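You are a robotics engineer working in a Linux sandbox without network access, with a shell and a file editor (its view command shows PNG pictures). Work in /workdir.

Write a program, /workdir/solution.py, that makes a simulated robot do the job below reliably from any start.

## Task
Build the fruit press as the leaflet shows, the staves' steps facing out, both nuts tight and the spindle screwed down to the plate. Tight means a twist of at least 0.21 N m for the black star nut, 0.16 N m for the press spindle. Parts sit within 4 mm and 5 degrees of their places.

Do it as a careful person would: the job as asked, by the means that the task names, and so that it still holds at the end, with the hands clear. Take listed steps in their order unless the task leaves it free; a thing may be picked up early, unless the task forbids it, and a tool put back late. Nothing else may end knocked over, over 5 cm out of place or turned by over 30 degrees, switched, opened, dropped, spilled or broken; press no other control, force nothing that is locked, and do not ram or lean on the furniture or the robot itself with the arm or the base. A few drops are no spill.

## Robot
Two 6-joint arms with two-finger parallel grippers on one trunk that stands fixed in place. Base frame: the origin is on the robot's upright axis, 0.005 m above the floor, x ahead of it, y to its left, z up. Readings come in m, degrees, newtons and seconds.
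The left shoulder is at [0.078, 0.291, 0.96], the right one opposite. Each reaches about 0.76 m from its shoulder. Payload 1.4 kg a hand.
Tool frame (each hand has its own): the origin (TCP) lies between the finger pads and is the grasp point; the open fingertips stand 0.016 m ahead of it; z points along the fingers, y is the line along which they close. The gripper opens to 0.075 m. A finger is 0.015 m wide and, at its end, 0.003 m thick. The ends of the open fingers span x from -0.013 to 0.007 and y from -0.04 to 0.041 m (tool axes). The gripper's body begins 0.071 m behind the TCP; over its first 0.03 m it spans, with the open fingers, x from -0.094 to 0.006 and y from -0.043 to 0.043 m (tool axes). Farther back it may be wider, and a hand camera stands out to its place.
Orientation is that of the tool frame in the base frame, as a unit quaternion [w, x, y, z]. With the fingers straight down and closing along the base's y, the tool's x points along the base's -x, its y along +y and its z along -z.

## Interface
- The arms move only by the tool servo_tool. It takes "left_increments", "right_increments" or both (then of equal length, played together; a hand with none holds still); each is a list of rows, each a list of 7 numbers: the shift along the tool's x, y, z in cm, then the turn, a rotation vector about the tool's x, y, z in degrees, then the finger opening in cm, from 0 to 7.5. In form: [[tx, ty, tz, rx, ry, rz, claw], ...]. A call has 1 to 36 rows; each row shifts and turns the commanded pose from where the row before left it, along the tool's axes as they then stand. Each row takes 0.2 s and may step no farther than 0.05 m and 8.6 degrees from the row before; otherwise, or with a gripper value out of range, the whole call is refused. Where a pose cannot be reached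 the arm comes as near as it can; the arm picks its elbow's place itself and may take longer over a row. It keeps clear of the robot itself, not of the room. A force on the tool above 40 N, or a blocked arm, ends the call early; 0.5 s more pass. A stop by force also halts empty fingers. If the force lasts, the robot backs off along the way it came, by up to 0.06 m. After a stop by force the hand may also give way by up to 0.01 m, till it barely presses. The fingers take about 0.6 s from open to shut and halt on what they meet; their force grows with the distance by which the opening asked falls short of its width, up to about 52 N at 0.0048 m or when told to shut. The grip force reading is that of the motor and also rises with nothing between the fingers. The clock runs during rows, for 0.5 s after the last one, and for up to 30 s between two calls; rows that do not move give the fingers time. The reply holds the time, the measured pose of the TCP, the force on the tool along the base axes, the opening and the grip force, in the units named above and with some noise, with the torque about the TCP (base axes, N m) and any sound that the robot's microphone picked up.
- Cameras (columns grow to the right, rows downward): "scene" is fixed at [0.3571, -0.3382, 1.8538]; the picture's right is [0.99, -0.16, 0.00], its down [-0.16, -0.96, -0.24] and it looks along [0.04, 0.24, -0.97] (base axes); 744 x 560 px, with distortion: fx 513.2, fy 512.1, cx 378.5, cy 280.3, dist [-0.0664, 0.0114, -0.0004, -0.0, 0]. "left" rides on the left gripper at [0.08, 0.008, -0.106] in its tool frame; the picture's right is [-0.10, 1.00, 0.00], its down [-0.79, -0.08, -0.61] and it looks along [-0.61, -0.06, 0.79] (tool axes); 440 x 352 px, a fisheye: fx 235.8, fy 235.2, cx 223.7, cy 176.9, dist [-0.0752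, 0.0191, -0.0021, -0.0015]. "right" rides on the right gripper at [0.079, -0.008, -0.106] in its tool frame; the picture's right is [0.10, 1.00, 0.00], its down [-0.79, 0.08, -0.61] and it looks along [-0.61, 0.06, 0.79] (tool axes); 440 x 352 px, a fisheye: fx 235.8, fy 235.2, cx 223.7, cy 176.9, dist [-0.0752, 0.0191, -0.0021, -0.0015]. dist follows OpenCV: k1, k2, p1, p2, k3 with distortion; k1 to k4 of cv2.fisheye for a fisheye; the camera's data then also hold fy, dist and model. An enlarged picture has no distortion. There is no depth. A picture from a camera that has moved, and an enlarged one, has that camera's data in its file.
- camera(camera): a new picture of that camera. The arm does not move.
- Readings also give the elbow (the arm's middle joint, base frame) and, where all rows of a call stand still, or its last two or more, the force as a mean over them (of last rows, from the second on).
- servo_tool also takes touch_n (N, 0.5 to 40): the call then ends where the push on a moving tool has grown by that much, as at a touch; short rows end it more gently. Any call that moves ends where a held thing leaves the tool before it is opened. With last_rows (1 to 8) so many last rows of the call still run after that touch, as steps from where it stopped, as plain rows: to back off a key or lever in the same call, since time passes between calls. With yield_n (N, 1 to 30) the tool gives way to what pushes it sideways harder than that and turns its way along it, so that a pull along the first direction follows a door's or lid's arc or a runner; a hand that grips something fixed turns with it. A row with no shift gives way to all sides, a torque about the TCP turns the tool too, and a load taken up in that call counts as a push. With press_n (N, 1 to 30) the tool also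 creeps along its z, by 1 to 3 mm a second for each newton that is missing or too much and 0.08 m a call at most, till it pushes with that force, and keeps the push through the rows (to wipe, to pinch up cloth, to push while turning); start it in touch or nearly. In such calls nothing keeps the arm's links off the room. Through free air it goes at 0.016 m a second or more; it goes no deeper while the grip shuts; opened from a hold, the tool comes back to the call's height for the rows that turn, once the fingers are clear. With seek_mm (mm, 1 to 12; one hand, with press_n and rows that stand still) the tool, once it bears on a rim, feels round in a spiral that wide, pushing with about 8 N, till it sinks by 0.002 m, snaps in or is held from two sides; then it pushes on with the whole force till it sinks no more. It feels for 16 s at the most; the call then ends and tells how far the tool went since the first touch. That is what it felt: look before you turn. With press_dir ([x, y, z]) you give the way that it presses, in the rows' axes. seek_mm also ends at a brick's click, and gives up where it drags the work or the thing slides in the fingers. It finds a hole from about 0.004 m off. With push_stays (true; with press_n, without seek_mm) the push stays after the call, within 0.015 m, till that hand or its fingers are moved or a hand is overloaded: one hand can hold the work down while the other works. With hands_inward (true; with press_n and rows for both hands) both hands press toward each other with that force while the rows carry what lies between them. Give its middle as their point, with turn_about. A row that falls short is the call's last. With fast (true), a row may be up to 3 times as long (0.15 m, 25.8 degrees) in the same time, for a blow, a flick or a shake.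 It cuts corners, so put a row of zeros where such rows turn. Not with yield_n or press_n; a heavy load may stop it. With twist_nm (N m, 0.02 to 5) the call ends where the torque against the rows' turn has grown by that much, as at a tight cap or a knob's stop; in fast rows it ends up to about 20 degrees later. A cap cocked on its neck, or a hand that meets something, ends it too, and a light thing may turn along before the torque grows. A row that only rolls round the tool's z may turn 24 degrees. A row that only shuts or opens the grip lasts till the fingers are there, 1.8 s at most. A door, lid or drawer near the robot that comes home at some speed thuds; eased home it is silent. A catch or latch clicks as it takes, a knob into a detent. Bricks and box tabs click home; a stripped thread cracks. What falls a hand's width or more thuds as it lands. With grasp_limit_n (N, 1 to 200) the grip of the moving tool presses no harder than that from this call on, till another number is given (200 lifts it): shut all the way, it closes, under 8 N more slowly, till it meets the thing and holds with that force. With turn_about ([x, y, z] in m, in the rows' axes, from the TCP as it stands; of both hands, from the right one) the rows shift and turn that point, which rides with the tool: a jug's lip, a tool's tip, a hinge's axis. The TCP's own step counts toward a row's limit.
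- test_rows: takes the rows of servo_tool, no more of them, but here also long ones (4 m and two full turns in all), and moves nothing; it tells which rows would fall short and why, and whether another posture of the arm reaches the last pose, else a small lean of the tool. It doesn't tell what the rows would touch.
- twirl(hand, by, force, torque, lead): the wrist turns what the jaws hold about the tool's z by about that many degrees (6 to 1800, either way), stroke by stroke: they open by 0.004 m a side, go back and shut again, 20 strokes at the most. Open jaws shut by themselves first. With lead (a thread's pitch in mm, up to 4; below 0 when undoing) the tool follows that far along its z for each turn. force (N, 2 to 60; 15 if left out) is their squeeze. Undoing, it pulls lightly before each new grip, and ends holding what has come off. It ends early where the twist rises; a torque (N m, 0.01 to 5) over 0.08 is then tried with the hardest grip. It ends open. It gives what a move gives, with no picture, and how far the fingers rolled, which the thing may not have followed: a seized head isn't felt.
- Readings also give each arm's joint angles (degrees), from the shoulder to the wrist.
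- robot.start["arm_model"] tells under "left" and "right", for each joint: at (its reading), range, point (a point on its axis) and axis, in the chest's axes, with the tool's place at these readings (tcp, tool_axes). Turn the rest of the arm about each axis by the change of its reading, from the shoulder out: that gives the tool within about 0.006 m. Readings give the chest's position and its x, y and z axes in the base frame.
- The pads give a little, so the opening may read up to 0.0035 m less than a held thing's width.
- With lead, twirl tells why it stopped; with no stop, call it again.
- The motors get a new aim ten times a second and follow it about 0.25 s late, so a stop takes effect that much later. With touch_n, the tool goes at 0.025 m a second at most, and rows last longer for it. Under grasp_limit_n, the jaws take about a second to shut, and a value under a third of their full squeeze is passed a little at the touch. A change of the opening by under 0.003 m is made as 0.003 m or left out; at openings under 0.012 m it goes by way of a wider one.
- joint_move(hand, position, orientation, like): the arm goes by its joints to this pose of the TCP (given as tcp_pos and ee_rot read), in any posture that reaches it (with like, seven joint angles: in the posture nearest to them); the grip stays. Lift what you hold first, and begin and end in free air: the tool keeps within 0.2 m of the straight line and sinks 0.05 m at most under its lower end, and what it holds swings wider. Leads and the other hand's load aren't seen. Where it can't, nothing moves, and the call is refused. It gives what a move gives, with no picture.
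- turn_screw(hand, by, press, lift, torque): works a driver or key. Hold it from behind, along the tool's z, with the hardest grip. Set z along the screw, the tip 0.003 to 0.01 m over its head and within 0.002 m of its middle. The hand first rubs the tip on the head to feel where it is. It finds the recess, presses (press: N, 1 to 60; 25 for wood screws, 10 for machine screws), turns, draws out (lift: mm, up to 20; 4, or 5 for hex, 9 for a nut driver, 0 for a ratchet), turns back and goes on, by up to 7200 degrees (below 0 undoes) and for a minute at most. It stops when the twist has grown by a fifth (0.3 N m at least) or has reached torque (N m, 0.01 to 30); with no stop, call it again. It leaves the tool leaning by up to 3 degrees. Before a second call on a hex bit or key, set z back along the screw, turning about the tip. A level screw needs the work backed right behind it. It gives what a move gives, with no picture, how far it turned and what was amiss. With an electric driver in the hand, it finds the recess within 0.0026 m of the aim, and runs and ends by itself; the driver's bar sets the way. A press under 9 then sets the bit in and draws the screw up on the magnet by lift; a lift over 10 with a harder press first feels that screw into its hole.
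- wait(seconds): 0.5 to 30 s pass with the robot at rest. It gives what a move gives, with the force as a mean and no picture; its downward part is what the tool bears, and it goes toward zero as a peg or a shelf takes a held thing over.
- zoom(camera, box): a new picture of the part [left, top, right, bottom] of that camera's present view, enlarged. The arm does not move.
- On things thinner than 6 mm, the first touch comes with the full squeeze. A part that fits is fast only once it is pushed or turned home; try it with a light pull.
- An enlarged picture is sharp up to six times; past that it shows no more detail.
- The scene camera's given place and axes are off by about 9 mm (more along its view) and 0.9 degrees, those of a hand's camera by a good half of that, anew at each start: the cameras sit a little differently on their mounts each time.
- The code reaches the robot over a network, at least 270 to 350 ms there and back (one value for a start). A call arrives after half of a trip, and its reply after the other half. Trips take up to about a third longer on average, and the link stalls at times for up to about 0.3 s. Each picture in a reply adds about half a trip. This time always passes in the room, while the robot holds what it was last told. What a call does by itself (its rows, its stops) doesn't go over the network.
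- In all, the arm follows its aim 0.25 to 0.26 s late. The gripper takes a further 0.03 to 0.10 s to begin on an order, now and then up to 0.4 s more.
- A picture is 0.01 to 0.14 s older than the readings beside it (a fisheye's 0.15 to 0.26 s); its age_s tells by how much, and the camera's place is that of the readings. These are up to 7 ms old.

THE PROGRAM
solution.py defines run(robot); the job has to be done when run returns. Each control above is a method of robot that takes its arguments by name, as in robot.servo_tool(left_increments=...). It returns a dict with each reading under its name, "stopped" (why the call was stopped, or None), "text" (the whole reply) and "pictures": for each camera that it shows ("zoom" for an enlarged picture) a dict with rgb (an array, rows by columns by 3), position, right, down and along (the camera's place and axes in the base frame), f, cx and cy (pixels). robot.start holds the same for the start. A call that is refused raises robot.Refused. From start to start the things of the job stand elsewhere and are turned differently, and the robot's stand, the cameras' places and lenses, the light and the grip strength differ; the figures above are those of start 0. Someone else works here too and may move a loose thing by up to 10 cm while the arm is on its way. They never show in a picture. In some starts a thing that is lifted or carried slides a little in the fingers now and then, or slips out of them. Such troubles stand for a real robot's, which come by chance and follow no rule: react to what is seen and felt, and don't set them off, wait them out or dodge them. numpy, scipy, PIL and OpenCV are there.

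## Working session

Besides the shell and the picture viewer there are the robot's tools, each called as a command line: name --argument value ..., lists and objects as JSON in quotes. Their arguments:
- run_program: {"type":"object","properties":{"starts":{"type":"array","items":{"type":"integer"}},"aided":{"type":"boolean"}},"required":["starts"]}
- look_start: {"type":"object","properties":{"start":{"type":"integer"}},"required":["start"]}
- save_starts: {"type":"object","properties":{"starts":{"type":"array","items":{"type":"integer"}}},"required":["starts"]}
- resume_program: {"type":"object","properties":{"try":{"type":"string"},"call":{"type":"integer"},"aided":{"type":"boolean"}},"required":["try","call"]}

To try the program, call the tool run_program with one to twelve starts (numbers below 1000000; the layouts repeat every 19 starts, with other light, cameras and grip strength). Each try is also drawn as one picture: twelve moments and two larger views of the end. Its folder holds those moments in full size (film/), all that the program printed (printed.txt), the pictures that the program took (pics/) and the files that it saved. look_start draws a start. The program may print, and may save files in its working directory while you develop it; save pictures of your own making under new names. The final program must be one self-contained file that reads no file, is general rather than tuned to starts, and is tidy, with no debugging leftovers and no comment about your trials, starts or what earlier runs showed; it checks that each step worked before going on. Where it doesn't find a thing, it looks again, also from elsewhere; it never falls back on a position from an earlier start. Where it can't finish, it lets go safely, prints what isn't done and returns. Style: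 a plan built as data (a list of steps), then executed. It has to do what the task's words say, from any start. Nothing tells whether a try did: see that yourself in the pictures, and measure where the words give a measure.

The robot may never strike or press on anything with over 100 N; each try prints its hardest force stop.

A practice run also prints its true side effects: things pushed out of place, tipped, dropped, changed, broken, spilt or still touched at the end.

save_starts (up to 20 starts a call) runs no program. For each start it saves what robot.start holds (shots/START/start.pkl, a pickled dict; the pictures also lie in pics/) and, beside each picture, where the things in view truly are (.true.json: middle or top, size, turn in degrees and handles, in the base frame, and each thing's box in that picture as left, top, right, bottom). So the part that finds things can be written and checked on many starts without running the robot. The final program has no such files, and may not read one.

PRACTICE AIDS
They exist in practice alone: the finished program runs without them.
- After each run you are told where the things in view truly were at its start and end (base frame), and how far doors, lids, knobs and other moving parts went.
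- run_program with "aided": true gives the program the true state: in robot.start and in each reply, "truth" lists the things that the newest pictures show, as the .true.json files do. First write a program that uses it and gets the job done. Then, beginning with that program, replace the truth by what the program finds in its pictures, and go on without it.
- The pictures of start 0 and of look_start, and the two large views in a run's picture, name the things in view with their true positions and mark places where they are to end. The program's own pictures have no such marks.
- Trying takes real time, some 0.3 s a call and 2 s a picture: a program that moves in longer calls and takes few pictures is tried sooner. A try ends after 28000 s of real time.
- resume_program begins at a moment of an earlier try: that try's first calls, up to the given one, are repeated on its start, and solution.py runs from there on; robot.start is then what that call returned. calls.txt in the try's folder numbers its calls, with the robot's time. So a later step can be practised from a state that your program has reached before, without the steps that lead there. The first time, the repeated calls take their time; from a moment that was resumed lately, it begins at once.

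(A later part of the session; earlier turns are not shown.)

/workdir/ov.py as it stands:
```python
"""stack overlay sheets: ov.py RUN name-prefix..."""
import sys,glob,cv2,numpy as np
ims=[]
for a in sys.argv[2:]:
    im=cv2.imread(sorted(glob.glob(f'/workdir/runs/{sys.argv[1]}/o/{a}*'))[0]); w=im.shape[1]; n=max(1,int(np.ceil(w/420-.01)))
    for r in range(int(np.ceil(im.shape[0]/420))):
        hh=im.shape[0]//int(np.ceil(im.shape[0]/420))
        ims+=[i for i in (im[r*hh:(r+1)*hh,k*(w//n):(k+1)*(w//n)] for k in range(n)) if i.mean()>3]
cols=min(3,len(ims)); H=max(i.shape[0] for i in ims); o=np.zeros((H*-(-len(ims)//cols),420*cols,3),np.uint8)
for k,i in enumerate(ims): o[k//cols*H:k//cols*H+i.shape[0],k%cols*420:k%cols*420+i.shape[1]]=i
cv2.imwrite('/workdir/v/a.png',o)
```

View /workdir/runs/043_start1014/film.png

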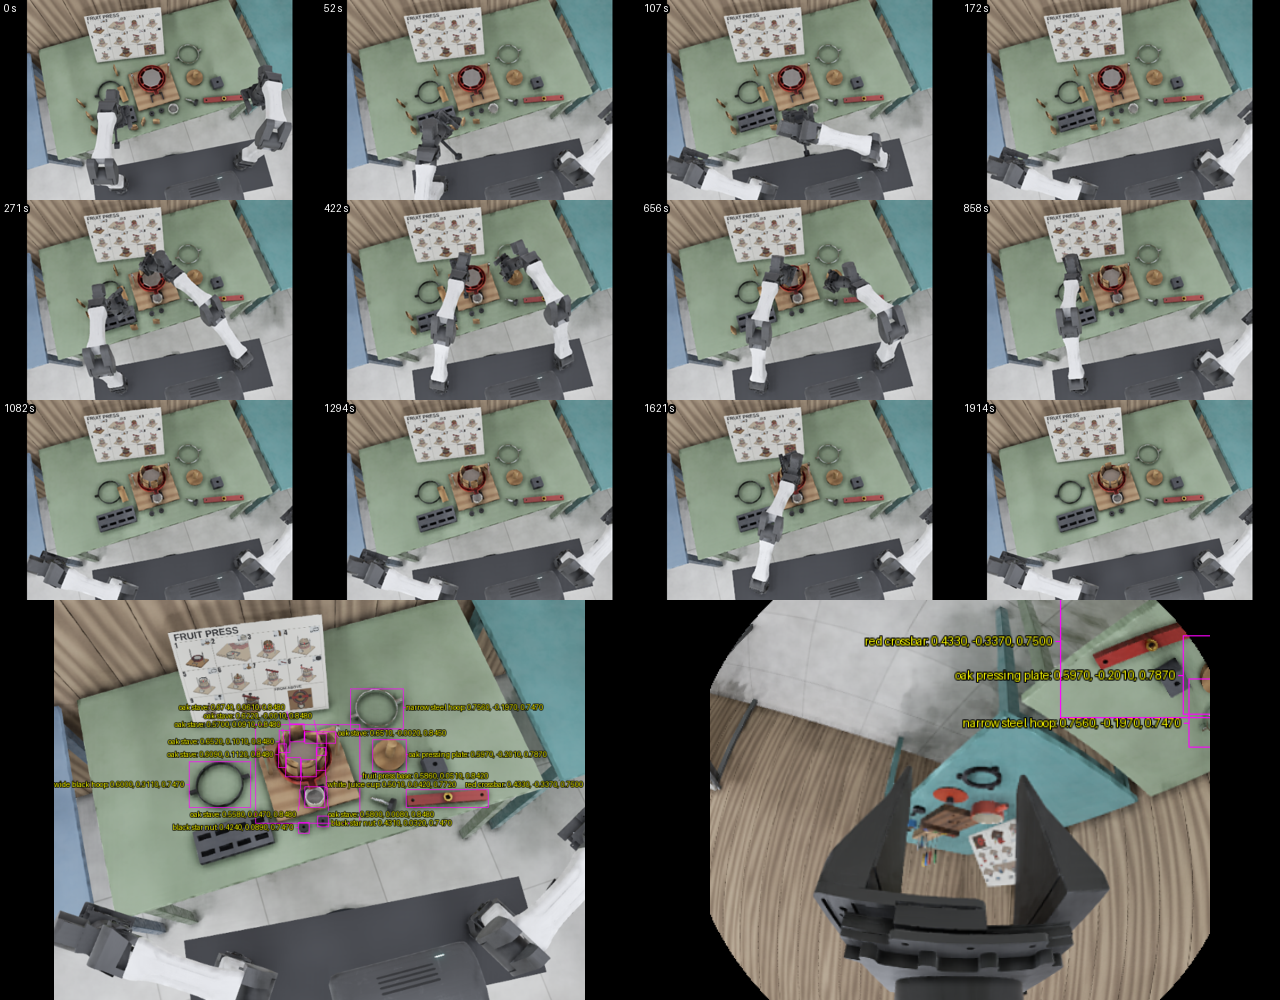

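```bash
cd /workdir; ./lr 043_start1014 455 521 | cut -c1-170 | tail -45; ls runs/043_start1014/o | awk -F_ '$1>=490 && $1<=530' | tr '\n' ' '; ./lr 043_start1014 925 950 | head -30
```

```text
456 in hand [0.88 -0.14 -0.21 0.1 -0.75 0. ] |1x 2 (0.84, 252)
459 watch 1.44 [((1.48), (79))] 0.36 0.20
462 seen [-4.13 -1.95 36.67 0.14 0.49 0.13] 0.58 |1x 3 (0.74, 357) (0.72, 346)
465 ways round [83, 70]
466 settle [-1.7 -1.56 -12.2 0.01 0.51 0.24] 6.11
467 settle [0.01 -1.97 -2.97 0.33 -0.65 -0.49] 3.50
468 settle [0. -0.17 -0.8 0.19 -0.43 0.49] 0.68
471 seen [-0.04 1.17 21.6 0.1 -0.32 -0.39] 0.58 |1x 3 (0.72, 260) (0.69, 265)
472 dipped [0.58 -0.41 13.49 -0.58 -0.46 -0.33]
473 dipped [0.78 -0.23 13.25 -0.59 -0.48 -0.35]
474 pushed 0 [0.12 3.55 13.83 1.28 0.01 -0.22]
477 seen [0.15 0.94 13.52 -0.27 -0.02 -0.12] 0.82 |1x 3 (0.68, 182) (0.68, 305)
478 pushed 1 [0.39 4.63 0.13 0.82 0.03 -0.17]
484 seen [1.73 30.01 -3.4 6.15 -0.07 -1.44] 10.43 |5x 3 (0.24, 11) (0.72, 347)
484 settle [-22.5 19.93 4.6 3.86 4.78 1.44] 38.13
485 settle [-10.82 7.74 -10.52 2.08 3.19 0.38] 19.07
486 settle [-4.99 3.8 -9.47 1.09 1.63 -0.03] 11.25
487 settle [-5.26 2.7 -11.5 1.02 1.57 -0. ] 12.20
488 settle [-3.98 4.06 -9.53 0.77 1.22 0.15] 10.72
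489 settle [-4.52 3.5 -9.62 0.76 1.29 0.06] 10.81
495 seen [-0.87 -5.52 16.69 4.17 0.29 0.24] 0.97 |3x 3 (0.68, 144) (0.7, 377)
495 settle [3.8 -4.1 -15.49 2.36 3.45 -0.24] 15.08
496 settle [-10.82 5.19 -14.39 1.31 4.02 -0.01] 19.52
497 settle [-10.73 4.68 -14.63 0.99 3.3 -0. ] 19.26
498 settle [-10.79 5. -14.68 0.95 3.34 -0.03] 19.46
499 settle [-11.69 3.31 -14.72 1.02 3.33 -0.13] 19.74
500 settle [-10.82 5.33 -14.95 1.05 3.42 0.05] 19.78
506 seen [-3.77 7.03 15.78 2.42 1.26 0.31] 0.76 |6x 3 (0.61, 363) (0.71, 340)
506 settle [-7.85 1.4 -14.58 0.51 2.68 -0.31] 15.88
507 settle [-9.03 0.07 -14.15 0.56 2.61 -0.37] 16.47
508 settle [-8.48 1.78 -14.17 0.68 2.88 -0.25] 16.21
509 settle [-8.91 0.37 -14.26 0.68 2.86 -0.25] 16.47
510 settle [-8.49 1.56 -14.2 0.66 2.88 -0.15] 16.20
511 settle [-9.07 -0.13 -14.32 0.73 2.73 -0.29] 16.62
514 seen [-5.02 6.34 15.61 1.9 1.07 0.37] 0.72 |2x 3 (0.59, 316) (0.69, 271)
519 seen [-5.65 5.62 0. 1. 4.38 -0.28] 0.92 |3x 3 (0.52, 317) (0.66, 316)
520 gripped stave 50 36.0 34.9 0.01
0492_085.jpg 0492_086.jpg 0495_087.jpg 0503_088.jpg 0503_089.jpg 0506_090.jpg 0506_091.jpg 0506_092.jpg 0506_093.jpg 0514_094.jpg 0514_095.jpg 0519_096.jpg 0519_097.jpg 0519_098.jpg 0523_099.jpg 0523_100.jpg 0526_101.jpg 0526_102.jpg 0526_103.jpg 0526_104.jpg 0526_105.jpg 0526_106.jpg 0529_107.jpg 929 CHECKPOINT step8 real 2077 cpu 301 MB 353
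929 base shift [0. 0. 0.] 52.65 0
929 base shift [-40.89 9.6 -0. ] 64.27 2
929 base shift [-41.71 -4.97 -0. ] 64.3 2
929 base shift [-37.49 -18.93 -0. ] 64.58 2
929 base shift [-28.76 -30.61 -0. ] 68.51 3
929 base shift [-16.55 -38.6 -0. ] 71.92 3
929 base shift [-69.51 -8.28 -0. ] 66.94 2
929 base shift [-62.49 -31.55 -0. ] 67.02 2
929 base shift [-47.93 -51.02 -0. ] 71.28 3
929 base shift [-27.59 -64.33 -0. ] 71.38 3
929 base shift [-99.3 -11.82 -0. ] 69.25 2
929 base shift [-89.27 -45.07 -0. ] 72.84 3
929 base shift [-68.47 -72.89 -0. ] 73.82 3
929 base shift [-39.41 -91.91 -0. ] 78.22 4
929 Setback with stave 8 in its pocket, step outward: no hand can bring the stave to its place
929 TROUBLE stave 8 in its pocket, step outward no hand can bring the stave to its place ['run:86', 'insert_stave:325', 'insert:315', 'fetch:181', 'ta
941 searched [0.95 -0. 0.78] 0 [] |1x 1 (0.75, 229)
941 CHECKPOINT search real 2188 cpu 362 MB 353
947 CHECKPOINT step8 real 2210 cpu 363 MB 353
947 base shift [0. 0. 0.] 52.66 0
947 base shift [-40.88 9.63 -0. ] 64.27 2
947 base shift [-41.71 -4.93 -0. ] 64.28 2
947 base shift [-37.51 -18.9 -0. ] 64.60 2
947 base shift [-28.78 -30.59 -0. ] 68.53 3
947 base shift [-16.58 -38.59 -0. ] 71.98 3
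947 base shift [-69.52 -8.22 -0. ] 66.94 2
947 base shift [-62.51 -31.5 -0. ] 67.01 2
947 base shift [-47.97 -50.98 -0. ] 71.31 3
947 base shift [-27.64 -64.31 -0. ] 71.35 3
```

```bash
cd /workdir; ./lr 043_start1018 800 920 | cut -c1-170 | tail -90
```

```text
801 settle [0.78 2.02 0.72 0.8 -0.35 1.09] 3.00
802 settle [0.64 2.89 0.75 0.81 -0.42 1.1 ] 3.93
803 settle [0.25 3.97 0.66 0.81 -0.42 1.22] 5.16
804 settle [0.69 3.09 1.17 0.83 -0.86 0.62] 4.22
805 settle [0.81 1.28 1.45 0.71 -0.85 0.46] 2.45
806 settle [0.92 1.42 1.52 0.65 -0.83 0.51] 2.64
809 seen [1.69 1.05 -0.26 0.4 -1. -1.27] 3.93 |1x 3 (0.81, 51) (0.71, 176)
809 settle [0.71 1.86 1.46 0.92 -0.56 1.27] 3.10
810 settle [0.53 2.17 2.41 1.28 -0.43 0.44] 3.64
811 settle [1.25 1.49 -0.75 0.9 -0.64 0.22] 2.67
812 settle [1.23 1.67 -0.09 0.76 -0.79 0.09] 2.74
813 settle [1. 1.61 0.02 0.4 -0.51 0.52] 2.46
814 settle [0.93 2.62 0.44 0.13 -0.31 1.02] 3.60
817 seen [1.93 3.54 0.89 0.97 -0.09 -1.2 ] 3.87 |1x 3 (0.76, 49) (0.7, 181)
822 seen [1.87 3.42 0. 0.11 -0.02 -3.43] 1.48 |1x 3 (0.84, 61) (0.69, 172)
823 gripped stave 452 36.5 34.7 0.00
826 seen [2.59 4.64 0.2 1.3 0.39 2.84] 4.32 |1x 3 (0.74, 49) (0.7, 177)
826 settle [-0.74 5.26 1. 0.8 1.1 -2.84] 7.18
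827 settle [-0.7 4.34 -2.8 -0.05 1.17 0.11] 6.05
828 settle [-0.34 3.85 -2.32 -0.48 0.17 -0.1 ] 5.22
829 settle [0.41 1.94 1.36 -0.29 0.33 0.18] 2.75
830 settle [0.36 2.34 0.48 0.05 0.18 -0.1 ] 2.99
831 settle [0.55 2.28 0.39 -0.04 0.31 0.03] 2.96
834 seen [2.42 5.26 1.23 2.45 0.41 -0.47] 4.24 |1x 3 (0.76, 52) (0.72, 173)
834 settle [-1.25 5.65 -0.03 1.71 1.81 0.47] 7.53
835 settle [-0.4 4.42 0.84 -0.31 0.24 0.02] 5.60
836 settle [0.48 3.92 -0.64 0.29 0.7 0.48] 5.01
837 settle [0.6 3.49 -0.07 0.17 0.48 0.18] 4.45
838 settle [0.62 2.86 -0.1 0.29 0.24 -0.19] 3.68
839 settle [0.53 2.64 -0.14 0.13 0.45 0.12] 3.39
842 seen [2.33 5.26 1.77 2.54 0.53 -0.49] 4.15 |1x 3 (0.76, 59) (0.72, 183)
842 settle [-1.32 5.6 -0.57 1.71 1.96 0.49] 7.53
843 settle [-0.65 4.32 0.85 -0.11 0.67 0.08] 5.53
844 settle [1.68 0.71 -0.22 0.77 0.51 -0.5 ] 2.44
845 settle [0.83 2.86 0.72 0.3 0.31 -0.46] 3.80
846 settle [1.11 1.61 0.24 0.39 0.5 -0.34] 2.52
847 settle [1.13 2.07 0.67 0.38 0.29 -0.49] 3.05
850 seen [2.18 4.66 0.95 2.63 0.28 0.16] 4.09 |1x 3 (0.75, 63) (0.69, 185)
855 seen [1.7 4.9 -0. -0.12 -0.09 -1.35] 1.48 |1x 3 (0.77, 62) (0.7, 177)
856 gripped stave 452 36.5 34.7 0.00
859 seen [1.77 3.91 0.1 0.39 0.26 0.7 ] 4.51 |1x 3 (0.76, 61) (0.7, 186)
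859 settle [-0.95 4.19 1.1 0.15 0.44 -0.7 ] 5.49
860 settle [-1.27 3.82 0.71 0.24 0.1 0.08] 5.07
861 settle [-0.18 3.13 0.06 0.55 0.03 -0.07] 3.94
862 settle [-0.27 2.91 0.07 0.49 0.1 -0.02] 3.67
863 settle [-0.21 2.93 0.05 0.54 0.12 0. ] 3.70
864 settle [-0.17 2.94 0.06 0.55 0.1 0. ] 3.70
867 seen [2.03 5.99 1.66 2.53 -0.13 -0.44] 4.29 |1x 3 (0.76, 63) (0.72, 185)
867 settle [-1.99 6. -0.46 2.1 1.43 0.44] 8.20
868 settle [-1.03 5.06 0.53 0.19 0.73 0.28] 6.50
869 settle [-1.04 4.84 0.13 0.35 0.67 0.04] 6.21
870 settle [-0.34 4.23 -0.37 0.62 0.73 0.05] 5.37
871 settle [-0.74 3.88 -0.15 0.59 0.72 0.08] 4.99
872 settle [-0.17 3.72 -0.25 0.7 0.58 -0.09] 4.72
875 seen [2.14 6.31 1.96 2.78 0.26 -0.23] 4.15 |1x 3 (0.76, 68) (0.71, 177)
875 settle [-2.1 6.32 -0.76 2.06 1.89 0.23] 8.67
876 settle [-0.17 3.81 -0.4 -0.25 0.51 -0. ] 4.79
877 settle [0.24 3.08 -0.38 0.11 0.29 -0.4 ] 3.89
878 settle [0.09 3.01 -0.35 0.07 0.29 -0.35] 3.79
879 settle [0.41 3.14 -0.42 0.06 0.3 -0.35] 3.99
880 settle [0.59 3.31 -0.42 0.13 0.32 -0.32] 4.23
883 seen [2.2 5.71 2.15 2.29 0.49 0.09] 3.82 |1x 3 (0.77, 78) (0.74, 189)
888 seen [1.94 5.87 -0.02 -0.08 -0.21 -1.48] 1.46 |1x 3 (0.78, 76) (0.7, 187)
889 Setback with stave 7 in its pocket, step outward: the stave does not sit well
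889 TROUBLE stave 7 in its pocket, step outward the stave does not sit well ['run:86', 'insert_stave:325', 'insert:317', 'leave:292']
900 CHECKPOINT step7 real 1932 cpu 216 MB 333 |1x 1 (0.77, 213)
900 base shift [0. 0. 0.] 66.94 0
900 base shift [-15.83 38.9 -0. ] 61.86 0
900 base shift [-28.18 31.14 -0. ] 59.21 0
900 base shift [-37.13 19.62 -0. ] 55.87 0
900 base shift [-41.61 5.74 -0. ] 56.44 0
900 base shift [-41.06 -8.84 -0. ] 58.25 0
900 base shift [-35.56 -22.35 -0. ] 64.29 0
900 base shift [-25.77 -33.16 -0. ] 63.88 0
900 base shift [-61.89 32.7 -0. ] 57.44 0
900 base shift [-59.27 -37.25 -0. ] 65.29 1
900 base shift [-42.95 -55.27 -0. ] 71.58 1
900 base shift [-61.36 -78.96 -0. ] 74.18 2
900 plan stave 57.91 [(0), (5), (880)] right 297 lean 48 4
907 ways round [41, 11] |1x 2 (0.72, 134)
907 settle [0.46 0.93 0.92 -1.1 -1.2 -0.23] 1.03
908 settle [0.48 -6.59 -1.12 -0.4 -0.32 -0.38] 3.87
909 settle [0.21 1.13 -0.13 -0.31 -0.83 0.31] 0.83
911 settle [-3.58 -1.07 -4.73 -0.82 1.06 0.12] 3.71 |1x 1 (0.86, 76)
912 settle [0.01 1.76 1.38 -0.53 0.03 0.3 ] 1.62
913 settle [0.93 -6.8 0.04 -0.24 0.49 -0.36] 5.12
914 settle [-0.8 -0.49 0.01 -0.13 0.46 0.05] 0.64
915 gripped stave 297 32.0 27.0 1.00
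916 Setback with stave 8 in its pocket, step outward: the fingers did not close properly on the stave
916 TROUBLE stave 8 in its pocket, step outward the fingers did not close properly on the stave ['run:86', 'insert_stave:325', 'insert:315', 'fetch:18
```

```bash
cd /workdir; python ov.py 043_start1014 0471 0477 0481 0487 0495; ./lr 043_start1018 735 800 settle| cut -c1-170 | tail -60
```

```text
739 ways round [48, 34] |1x 2 (0.82, 226)
739 plan stave 6.73 [(0), (3)] right 451 lean 60 2
739 plan stave 6.73 [(0), (885)] right 451 lean 60 2
749 ways round [38, 21] |1x 2 (0.73, 212)
753 gripped stave 451 36.5 35.0 0.00 |1x 1 (0.74, 228)
756 in hand [1.2 -0.08 0.31 -0.47 -0.27 0.09] |1x 2 (0.72, 197)
760 watch inf [((5.41), (7))] 0.59 0.94
769 seen [-3.14 3.61 42.09 -1.53 0.35 0.02] 1.45 |13x 3 (0.33, 306) (0.65, 199)
772 ways round [33, 24]
779 seen [1.77 -1.01 21.1 -0.45 1.14 -1.48] 1.49 |1x 3 (0.72, 110) (0.66, 195)
783 seen [-0.67 0.42 21.65 -0.15 0.62 -0.38] 1.51 |1x 3 (0.72, 111) (0.66, 186)
784 dipped [1.18 -0.68 18.58 -0.22 0.16 -0.31]
785 dipped [0.43 -1.96 17.87 -0.14 0.12 -0.18]
786 pushed 0 [-5.05 15.29 17.2 3.57 1.76 -1.62]
789 seen [0.04 1.24 15.04 -3.97 -0.78 -2.87] 2.98 |1x 3 (0.83, 127) (0.65, 170)
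790 pushed 1 [-0.53 4.51 -1. 0.64 -0.08 -0.38]
793 seen [1.85 0.65 -1.3 -1.16 -0.96 -1.51] 4.14 |1x 3 (0.84, 55) (0.68, 179)Traceback (most recent call last):
  File "/workdir/ov.py", line 5, in <module>
    im=cv2.imread(sorted(glob.glob(f'/workdir/runs/{sys.argv[1]}/o/{a}*'))[0]); w=im.shape[1]; n=max(1,int(np.ceil(w/420-.01)))
                  ~~~~~~~~~~~~~~~~~~~~~~~~~~~~~~~~~~~~~~~~~~~~~~~~~~~~~~~~^^^
IndexError: list index out of range
```

View /workdir/v/a.png

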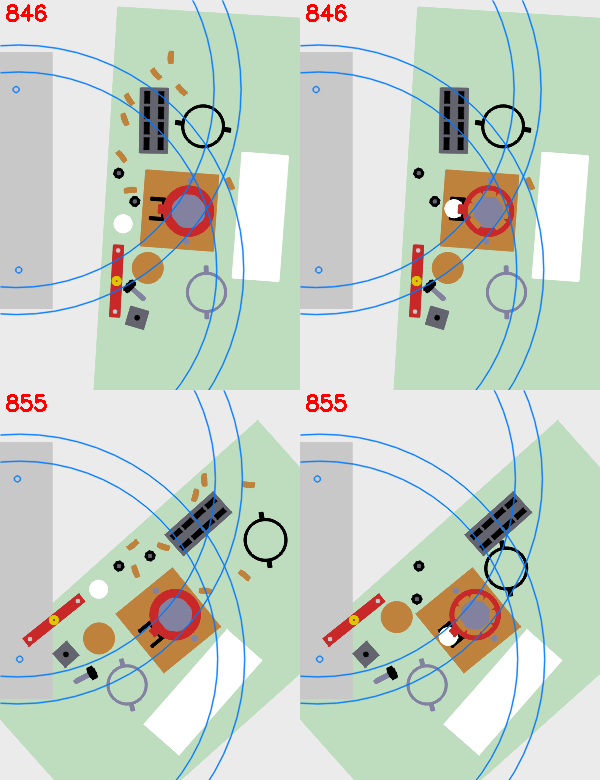

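```bash
cd /workdir; ls runs/043_start1014/o | awk -F_ '$1>=470 && $1<=495' | tr '\n' ' '; python ov.py 043_start1014 0471 0477 0484 0495; cat src/c_vision.py | sed -n 150,430p
```

```text
0471_078.jpg 0477_079.jpg 0481_080.jpg 0481_081.jpg 0484_082.jpg 0484_083.jpg 0484_084.jpg 0492_085.jpg 0492_086.jpg 0495_087.jpg     def __init__(self, view, bodies):
        self.view, self.placed = view, {}
        to_camera = inv(view.camera.T)
        parts = [(np.zeros((0, 3, 3)), np.zeros((0, 3)), np.zeros(0, int), np.zeros(0, int))]
        for number, body in enumerate(bodies):
            mesh, T = body.mesh, to_camera @ body.T
            points, normals = apply(T, mesh.points), mesh.normals @ T[:3, :3].T
            corners = points[mesh.faces]
            front = (corners[:, 0] * normals).sum(1) < 0
            self.placed[body] = number, T, front
            shown = front & (corners[..., 2].max(1) > 0.002)
            parts.append((corners[shown], normals[shown], mesh.material[shown], np.full(shown.sum(), number)))
        corners, self.normals, self.material, self.owner = (np.concatenate(p) for p in zip(*parts))
        self.offset = (corners[:, 0] * self.normals).sum(1)
        grazed = self.offset > -0.45 * norm(corners[:, 0], axis=1)
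        self.material = np.where(grazed & np.isin(self.material, (BLACK, GREY)), GLOSS, self.material)
        self.rims = np.cross(corners, np.roll(corners, -1, 1))
        uv, behind = view.pixels(corners), 1e6 * (corners[..., 2:].min(1) < 0.002)
        self.low, self.high = uv.min(1) - behind, uv.max(1) + behind
        self.material, self.owner = np.r_[self.material, UNKNOWN], np.r_[self.owner, -1]
        self.normals, self.offset = np.vstack([self.normals, np.zeros(3)]), np.r_[self.offset, 1]

    def cast(self, uv):
        """The nearest triangle (-1 for none) and its depth under each pixel."""
        order = np.argsort(uv[:, 0])
        start = np.searchsorted(uv[order, 0], self.low[:, 0])
        count = np.searchsorted(uv[order, 0], self.high[:, 0]) - start
        t = np.repeat(np.arange(len(start)), count)
        p = order[np.arange(len(t)) + np.repeat(start - np.cumsum(count) + count, count)]
        near = (uv[p, 1] >= self.low[t, 1]) & (uv[p, 1] <= self.high[t, 1])
        t, p = t[near], p[near]
        rays = self.view.rays(uv)
        hit = (np.einsum("nij,nj->ni", self.rims[t], rays[p]) <= 0).all(1)
        t, p = t[hit], p[hit]
        z = self.offset[t] / np.minimum((rays[p] * self.normals[t]).sum(1), -1e-9)
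        far_first = np.argsort(-z)
        face, depth = np.full(len(uv), -1), np.full(len(uv), np.inf)
        face[p[far_first]], depth[p[far_first]] = t[far_first], z[far_first]
        return face, depth

    def edges(self, body, most=350):
        """Visible edge points of a body: place and direction in its frame, and the material on each side."""
        mesh, view = body.mesh, self.view
        number, T, front = self.placed[body]
        facing = front[mesh.sides].sum(1)
        ends = mesh.points[mesh.edges[(facing == 1) | (mesh.crease & (facing == 2))]]
        seen = apply(T, ends.reshape(-1, 3)).reshape(-1, 2, 3)
        length = np.minimum(norm(np.diff(view.pixels(seen), axis=1)[:, 0], axis=1), 600) * (seen[..., 2].min(1) > 0.01)
        total = np.r_[0, np.cumsum(length)]
        along = np.arange(1.5, total[-1], max(3.0, total[-1] / 6000))
        k = np.searchsorted(total, along) - 1
        way = ends[k, 1] - ends[k, 0]
        points = ends[k, 0] + way * ((along - total[k]) / length[k])[:, None]
        keep = np.flatnonzero(view.inside(view.pixels(apply(T, points)), 4))
        keep = keep[::len(keep) // (3 * most) + 1]
        points, way = points[keep], unit(way[keep])
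        local, uv, across = edge_pixels(view, T, points, way)
        face, depth = self.cast(np.vstack([uv, uv - 1.6 * across, uv + 1.6 * across]))
        (_, a, b), (z, za, zb) = face.reshape(3, -1), np.minimum(depth, 9).reshape(3, -1)
        flat = (same_stuff(self.material[a], self.material[b]) & ((self.normals[a] * self.normals[b]).sum(1) > 0.93)
                & (np.abs(za - zb) < 0.004))
        fold = ((self.normals[b] - self.normals[a])[:, :2] * across).sum(1)
        on_both = np.all([np.abs((local * self.normals[s]).sum(1) - self.offset[s]) < 0.001 for s in (a, b)], 0)
        hued = np.isin(self.material[[a, b]], (TABLE, WOOD, RED)).all(0) & (self.material[a] != self.material[b])
        groove = on_both & (fold < -0.3) & ~hued
        keep = np.flatnonzero((z > local[:, 2] - 0.0008) & ~flat & ~groove
                              & ((self.owner[a] == number) | (self.owner[b] == number)))
        keep = keep[np.linspace(0, len(keep) - 1, min(most, len(keep))).astype(int)]
        return points[keep], way[keep], self.material[a[keep]], self.material[b[keep]]


def edge_pixels(view, T, points, way):
    local = apply(T, points)
    uv = view.pixels(local)
    d = unit(view.pixels(local + 1e-4 * way @ T[:3, :3].T) - uv)
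    return local, uv, np.c_[-d[:, 1], d[:, 0]]


# Ranges of the three log colours for each material, as seen next to the table's green.
LOOKS = np.array([
    [(-9, 9), (-9, 9), (-9, 9)],
    [(-1.0, 0.4), (-0.16, -0.085), (0.10, 0.20)],
    [(-1.5, 0.4), (0.10, 0.28), (0.17, 0.44)],
    [(-2.1, 0.1), (0.40, 1.50), (-0.07, 0.20)],
    [(-2.8, -0.42), (-0.11, 0.06), (-0.09, 0.09)],
    [(-0.7, 0.7), (-0.16, 0.16), (-0.06, 0.19)],
    [(-0.85, 0.7), (-0.05, 0.05), (-0.04, 0.09)],
    [(-1.2, 0.5), (0.00, 0.25), (0.38, 1.50)],
    [(-2.2, -0.15), (-0.05, 0.04), (-0.18, 0.01)],
    [(-2.8, 0.7), (-0.11, 0.12), (-0.14, 0.14)],
], np.float32)
SOFTNESS = np.float32([0.2, 0.035, 0.05])


def same_stuff(a, b):
    return (a == b) | ((np.maximum(a, b) == GLOSS) & np.isin(np.minimum(a, b), (BLACK, GREY)))


def likeness(colour, material):
    """How much colours look like a material, from 0 to 1."""
    low, high = LOOKS[material, :, 0], LOOKS[material, :, 1]
    off = (np.maximum(low - colour, 0) + np.maximum(colour - high, 0)) / SOFTNESS
    return np.exp(-0.5 * (off * off).sum(-1))


class Edges:
    """A body's edge points in one view, and the picture's edges that each might be."""

    def __init__(self, rendering, body, reach, most):
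        self.view, self.body = rendering.view, body
        self.points, self.way, a, b = rendering.edges(body, most)
        _, self.uv, self.across = edge_pixels(self.view, self.to_camera(), self.points, self.way)
        steps = np.arange(-reach - 3, reach + 4)
        line = SHADE * sample(self.view.colour, self.uv[:, None] + steps[:, None] * self.across[:, None])
        plain = same_stuff(a, b)
        dark = np.isin([a, b], (BLACK, GREY, GLOSS, STEEL, WHITE)).any(0)
        gain = np.where((plain | dark)[:, None], np.float32([1, 1.5, 1]), np.float32([0.25, 2, 1]))
        level = np.exp(line[..., :1])
        slope = np.dstack([(level[:, 4:-2] - level[:, 2:-4]) / level.mean(1, keepdims=True), line[:, 4:-2, 1:] - line[:, 2:-4, 1:]])
        strength = norm(slope * gain[:, None], axis=2)
        fits = []
        for side, own, other in ((line[:, :-6], a, b), (line[:, 6:], b, a)):
            unknown = (own == UNKNOWN)[:, None]
            like = likeness(side, np.where(own == UNKNOWN, other, own)[:, None])
            fits.append(np.where(unknown, 1 - 0.7 * like, 0.08 + 0.92 * like))
        left, mid, right = strength[:, :-2], strength[:, 1:-1], strength[:, 2:]
        score = (mid >= left) * (mid > right) * mid ** 2 / (mid ** 2 + np.where(plain, 0.1, 0.16)[:, None] ** 2)
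        score = score * (fits[0] * fits[1])[:, 1:-1]
        place = steps[4:-4] + 0.5 * (right - left) / np.maximum(2 * mid - left - right, 1e-6)
        best = np.argsort(-score, 1)[:, :4]
        self.score, self.place = np.take_along_axis(score, best, 1), np.take_along_axis(place, best, 1)
        self.worth = np.where(plain, 0.35, 1.0)

    def to_camera(self):
        return inv(self.view.camera.T) @ self.body.T

    def match(self, spread):
        """For each point: its place in the camera's frame, the pixels to go and how sure that is."""
        local = apply(self.to_camera(), self.points)
        gap = self.place - ((self.view.pixels(local) - self.uv) * self.across).sum(1)[:, None]
        weight = self.score * np.exp(-0.5 * np.minimum((gap / spread) ** 2, 60))
        total = weight.sum(1)
        return local, (weight * gap).sum(1) / (total + 1e-20), total / (total + 0.12)

    def agreement(self, spread):
        return (self.match(spread)[2] * self.worth).sum(), self.worth.sum()

    def jacobian(self, local):
        """Pixels that each point moves across its edge for a small move of the body."""
        push = np.c_[self.across, -(self.across * local[:, :2]).sum(1) / local[:, 2]] * self.view.f / local[:, 2:]
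        push = push @ self.to_camera()[:3, :3]
        return np.c_[push, np.cross(self.points, push)]


Fit = namedtuple("Fit", "quality count")
GOOD_FIT, FAIR_FIT, POOR_FIT = 0.62, 0.56, 0.42


def support(result):
    """A measure by which to compare shapes with different numbers of edges."""
    return result.count * (result.quality - POOR_FIT)


def fit(belief, views, bodies, scenery=(), reach=0.006, most=300, guess=0.0):
    """Update the belief till the bodies' edges, which may be `reach` off, lie on those of the pictures.

    Gives for each body the share of its visible edges that were found, and how many are visible.
    """
    moved, found = np.zeros(len(belief.P)) + guess, []
    belief.move(moved)
    for width in [reach / 2.2 ** k for k in range(8) if reach / 2.2 ** k > 0.0012] + [0.0005]:
        found = []
        for view in views:
            shown = [body for body in bodies if view.shows(body)]
            everything = dict.fromkeys([*bodies, *scenery, *view.blockers])
            rendering = shown and Rendering(view, [b for b in everything if any(view.overlap(b, s) for s in shown)])
            for body in shown:
                scale = view.f / max(view.disc(body)[2], 0.08)
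                pixels = float(np.clip(width * scale, 2, 45))
                edges = Edges(rendering, body, int(1.3 * pixels) + 3, most if width < 0.003 else most // 2)
                if len(edges.points) > 5:
                    found.append((edges, pixels, 0.0003 * scale))
        if not found:
            break
        A = np.vstack([belief.link(edges.body, edges.view.camera) for edges, _, _ in found])
        PA = belief.P @ A.T
        S, H, g = A @ PA, np.zeros((len(A), len(A))), np.zeros(len(A))
        for shrink in (0.7, 0.6, 0.5, 0.45, 0.4):
            for k, (edges, pixels, rough) in zip(range(0, len(A), 6), found):
                spread = max(pixels * shrink, 0.9)
                local, gap, sure = edges.match(spread)
                J = edges.jacobian(local)
                weight = sure * edges.worth / ((spread ** 2 + rough ** 2) * (2 + len(gap) / 40))
                H[k:k + 6, k:k + 6], g[k:k + 6] = J.T @ (J * weight[:, None]), J.T @ (weight * gap)
            gain = PA @ inv(np.eye(len(A)) + H @ S)
            step = gain @ (g + H @ A @ moved) - moved
            belief.move(step)
            moved += step
    else:
        P = belief.P - gain @ H @ PA.T
        belief.P = (P + P.T) / 2
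    DEBUG_FIT(views, found)  # DEV
    sums = {b: np.sum([e.agreement(max(1.5, r)) for e, _, r in found if e.body is b] + [(0, 1e-9)], 0) for b in bodies}
    return {body: Fit(hits / count, count) for body, (hits, count) in sums.items()}


def best_fit(belief, views, bodies, scenery, reach, tries):
    """Fit from several first guesses till one agrees well; the belief stays as it was if none does."""
    rng, before = np.random.default_rng(0), belief.save()
    best = 0.0, before
    for attempt in range(tries):
        result = fit(belief, views, bodies, scenery, reach, guess=belief.draw(rng) if attempt else 0.0)
        quality = min((f.quality for f in result.values() if f.count > 15), default=0.0)
        LOG("   fit", len(views), *[(round(f.quality, 2).item(), int(f.count)) for f in result.values()])  # DEV
        if quality > best[0]:
            best = quality, belief.save()
        belief.restore(before)
        if best[0] > GOOD_FIT - 0.02 * attempt:
            break
    if best[0] > POOR_FIT:
        belief.restore(best[1])
    return best[0]


class Eye:
    """One of the robot's cameras."""

    def __init__(self, robot, name, frame):
        picture = robot.start["pictures"][name]
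        self.robot, self.name, self.frame = robot, name, frame
        self.size = np.array(picture["rgb"].shape[1::-1])
        self.focal = np.array([picture["f"], picture.get("fy", picture["f"])])
        self.middle = np.array([picture["cx"], picture["cy"]])
        self.fisheye, self.bend = picture.get("model") == "fisheye", picture.get("dist", (0, 0))[:2]
        w, h = self.size // 6
        gain = white_balance(cv2.blur(picture["rgb"], (4, 4))[h:-h, w:-w].reshape(-1, 3))
        self.gain = np.ones(3) if gain is None else gain

    def pixels(self, local):
        off = norm(local[..., :2], axis=-1, keepdims=True) + 1e-9
        angle = np.minimum(np.arctan2(off, local[..., 2:]), 1.4 if self.fisheye else 1.0)
        r = angle if self.fisheye else np.tan(angle)
        return local[..., :2] / off * r * (1 + self.bend[0] * r ** 2 + self.bend[1] * r ** 4) * self.focal + self.middle

    def faces(self, point):
        """Whether a point is well in a hand camera's picture, and not behind the fingers."""
        u, v = self.pixels(apply(inv(self.frame.T), point)) / self.size
        return 0.2 < u < 0.8 and 0.14 < v < 0.47

    def zoom(self, low, high):
        box = [int(v) for v in (*low, *high)]
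        return View(self.robot.zoom(camera=self.name, box=box)["pictures"]["zoom"], self.frame, self.gain)

    def tiles(self, points):
        """Enlarged views that together show the points, as far as they are in sight."""
        uv = self.pixels(apply(inv(self.frame.T), points))
        limit = self.size * (1, 0.6 if self.fisheye else 1)
        uv = uv[np.all((uv > 0) & (uv < limit), 1)]
        if len(uv) < 10:
            return []
        low, span = uv.min(0), np.maximum(np.ptp(uv, axis=0), 40)
        count = np.ceil(span / 230)
        return [self.zoom(np.maximum(low + span * k / count - 22, 0), np.minimum(low + span * (k + 1) / count + 22, self.size))
                for k in grid(*map(np.arange, count))]

    def at(self, points, margin=0.01):
        """An enlarged view of the points, or None if they are out of sight."""
        local = apply(inv(self.frame.T), points)
        uv = self.pixels(local)
        uv = uv[np.all((uv > 0) & (uv < self.size), 1)]
        if len(uv) < 0.25 * len(local):
            return None
        half = np.ptp(uv, axis=0) / 2 + margin * self.focal / norm(local.mean(0))
        half = np.maximum(half, max(self.size[0] / 12, 0.7 * half.max()))
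        centre = (uv.min(0) + uv.max(0)) / 2
        return self.zoom(np.maximum(centre - half, 0), np.minimum(centre + half, self.size))


def camera_pose(picture):
    u, _, v = np.linalg.svd(np.array([picture["right"], picture["down"], picture["along"]]).T)
    return pose(picture["position"], u @ v)
```

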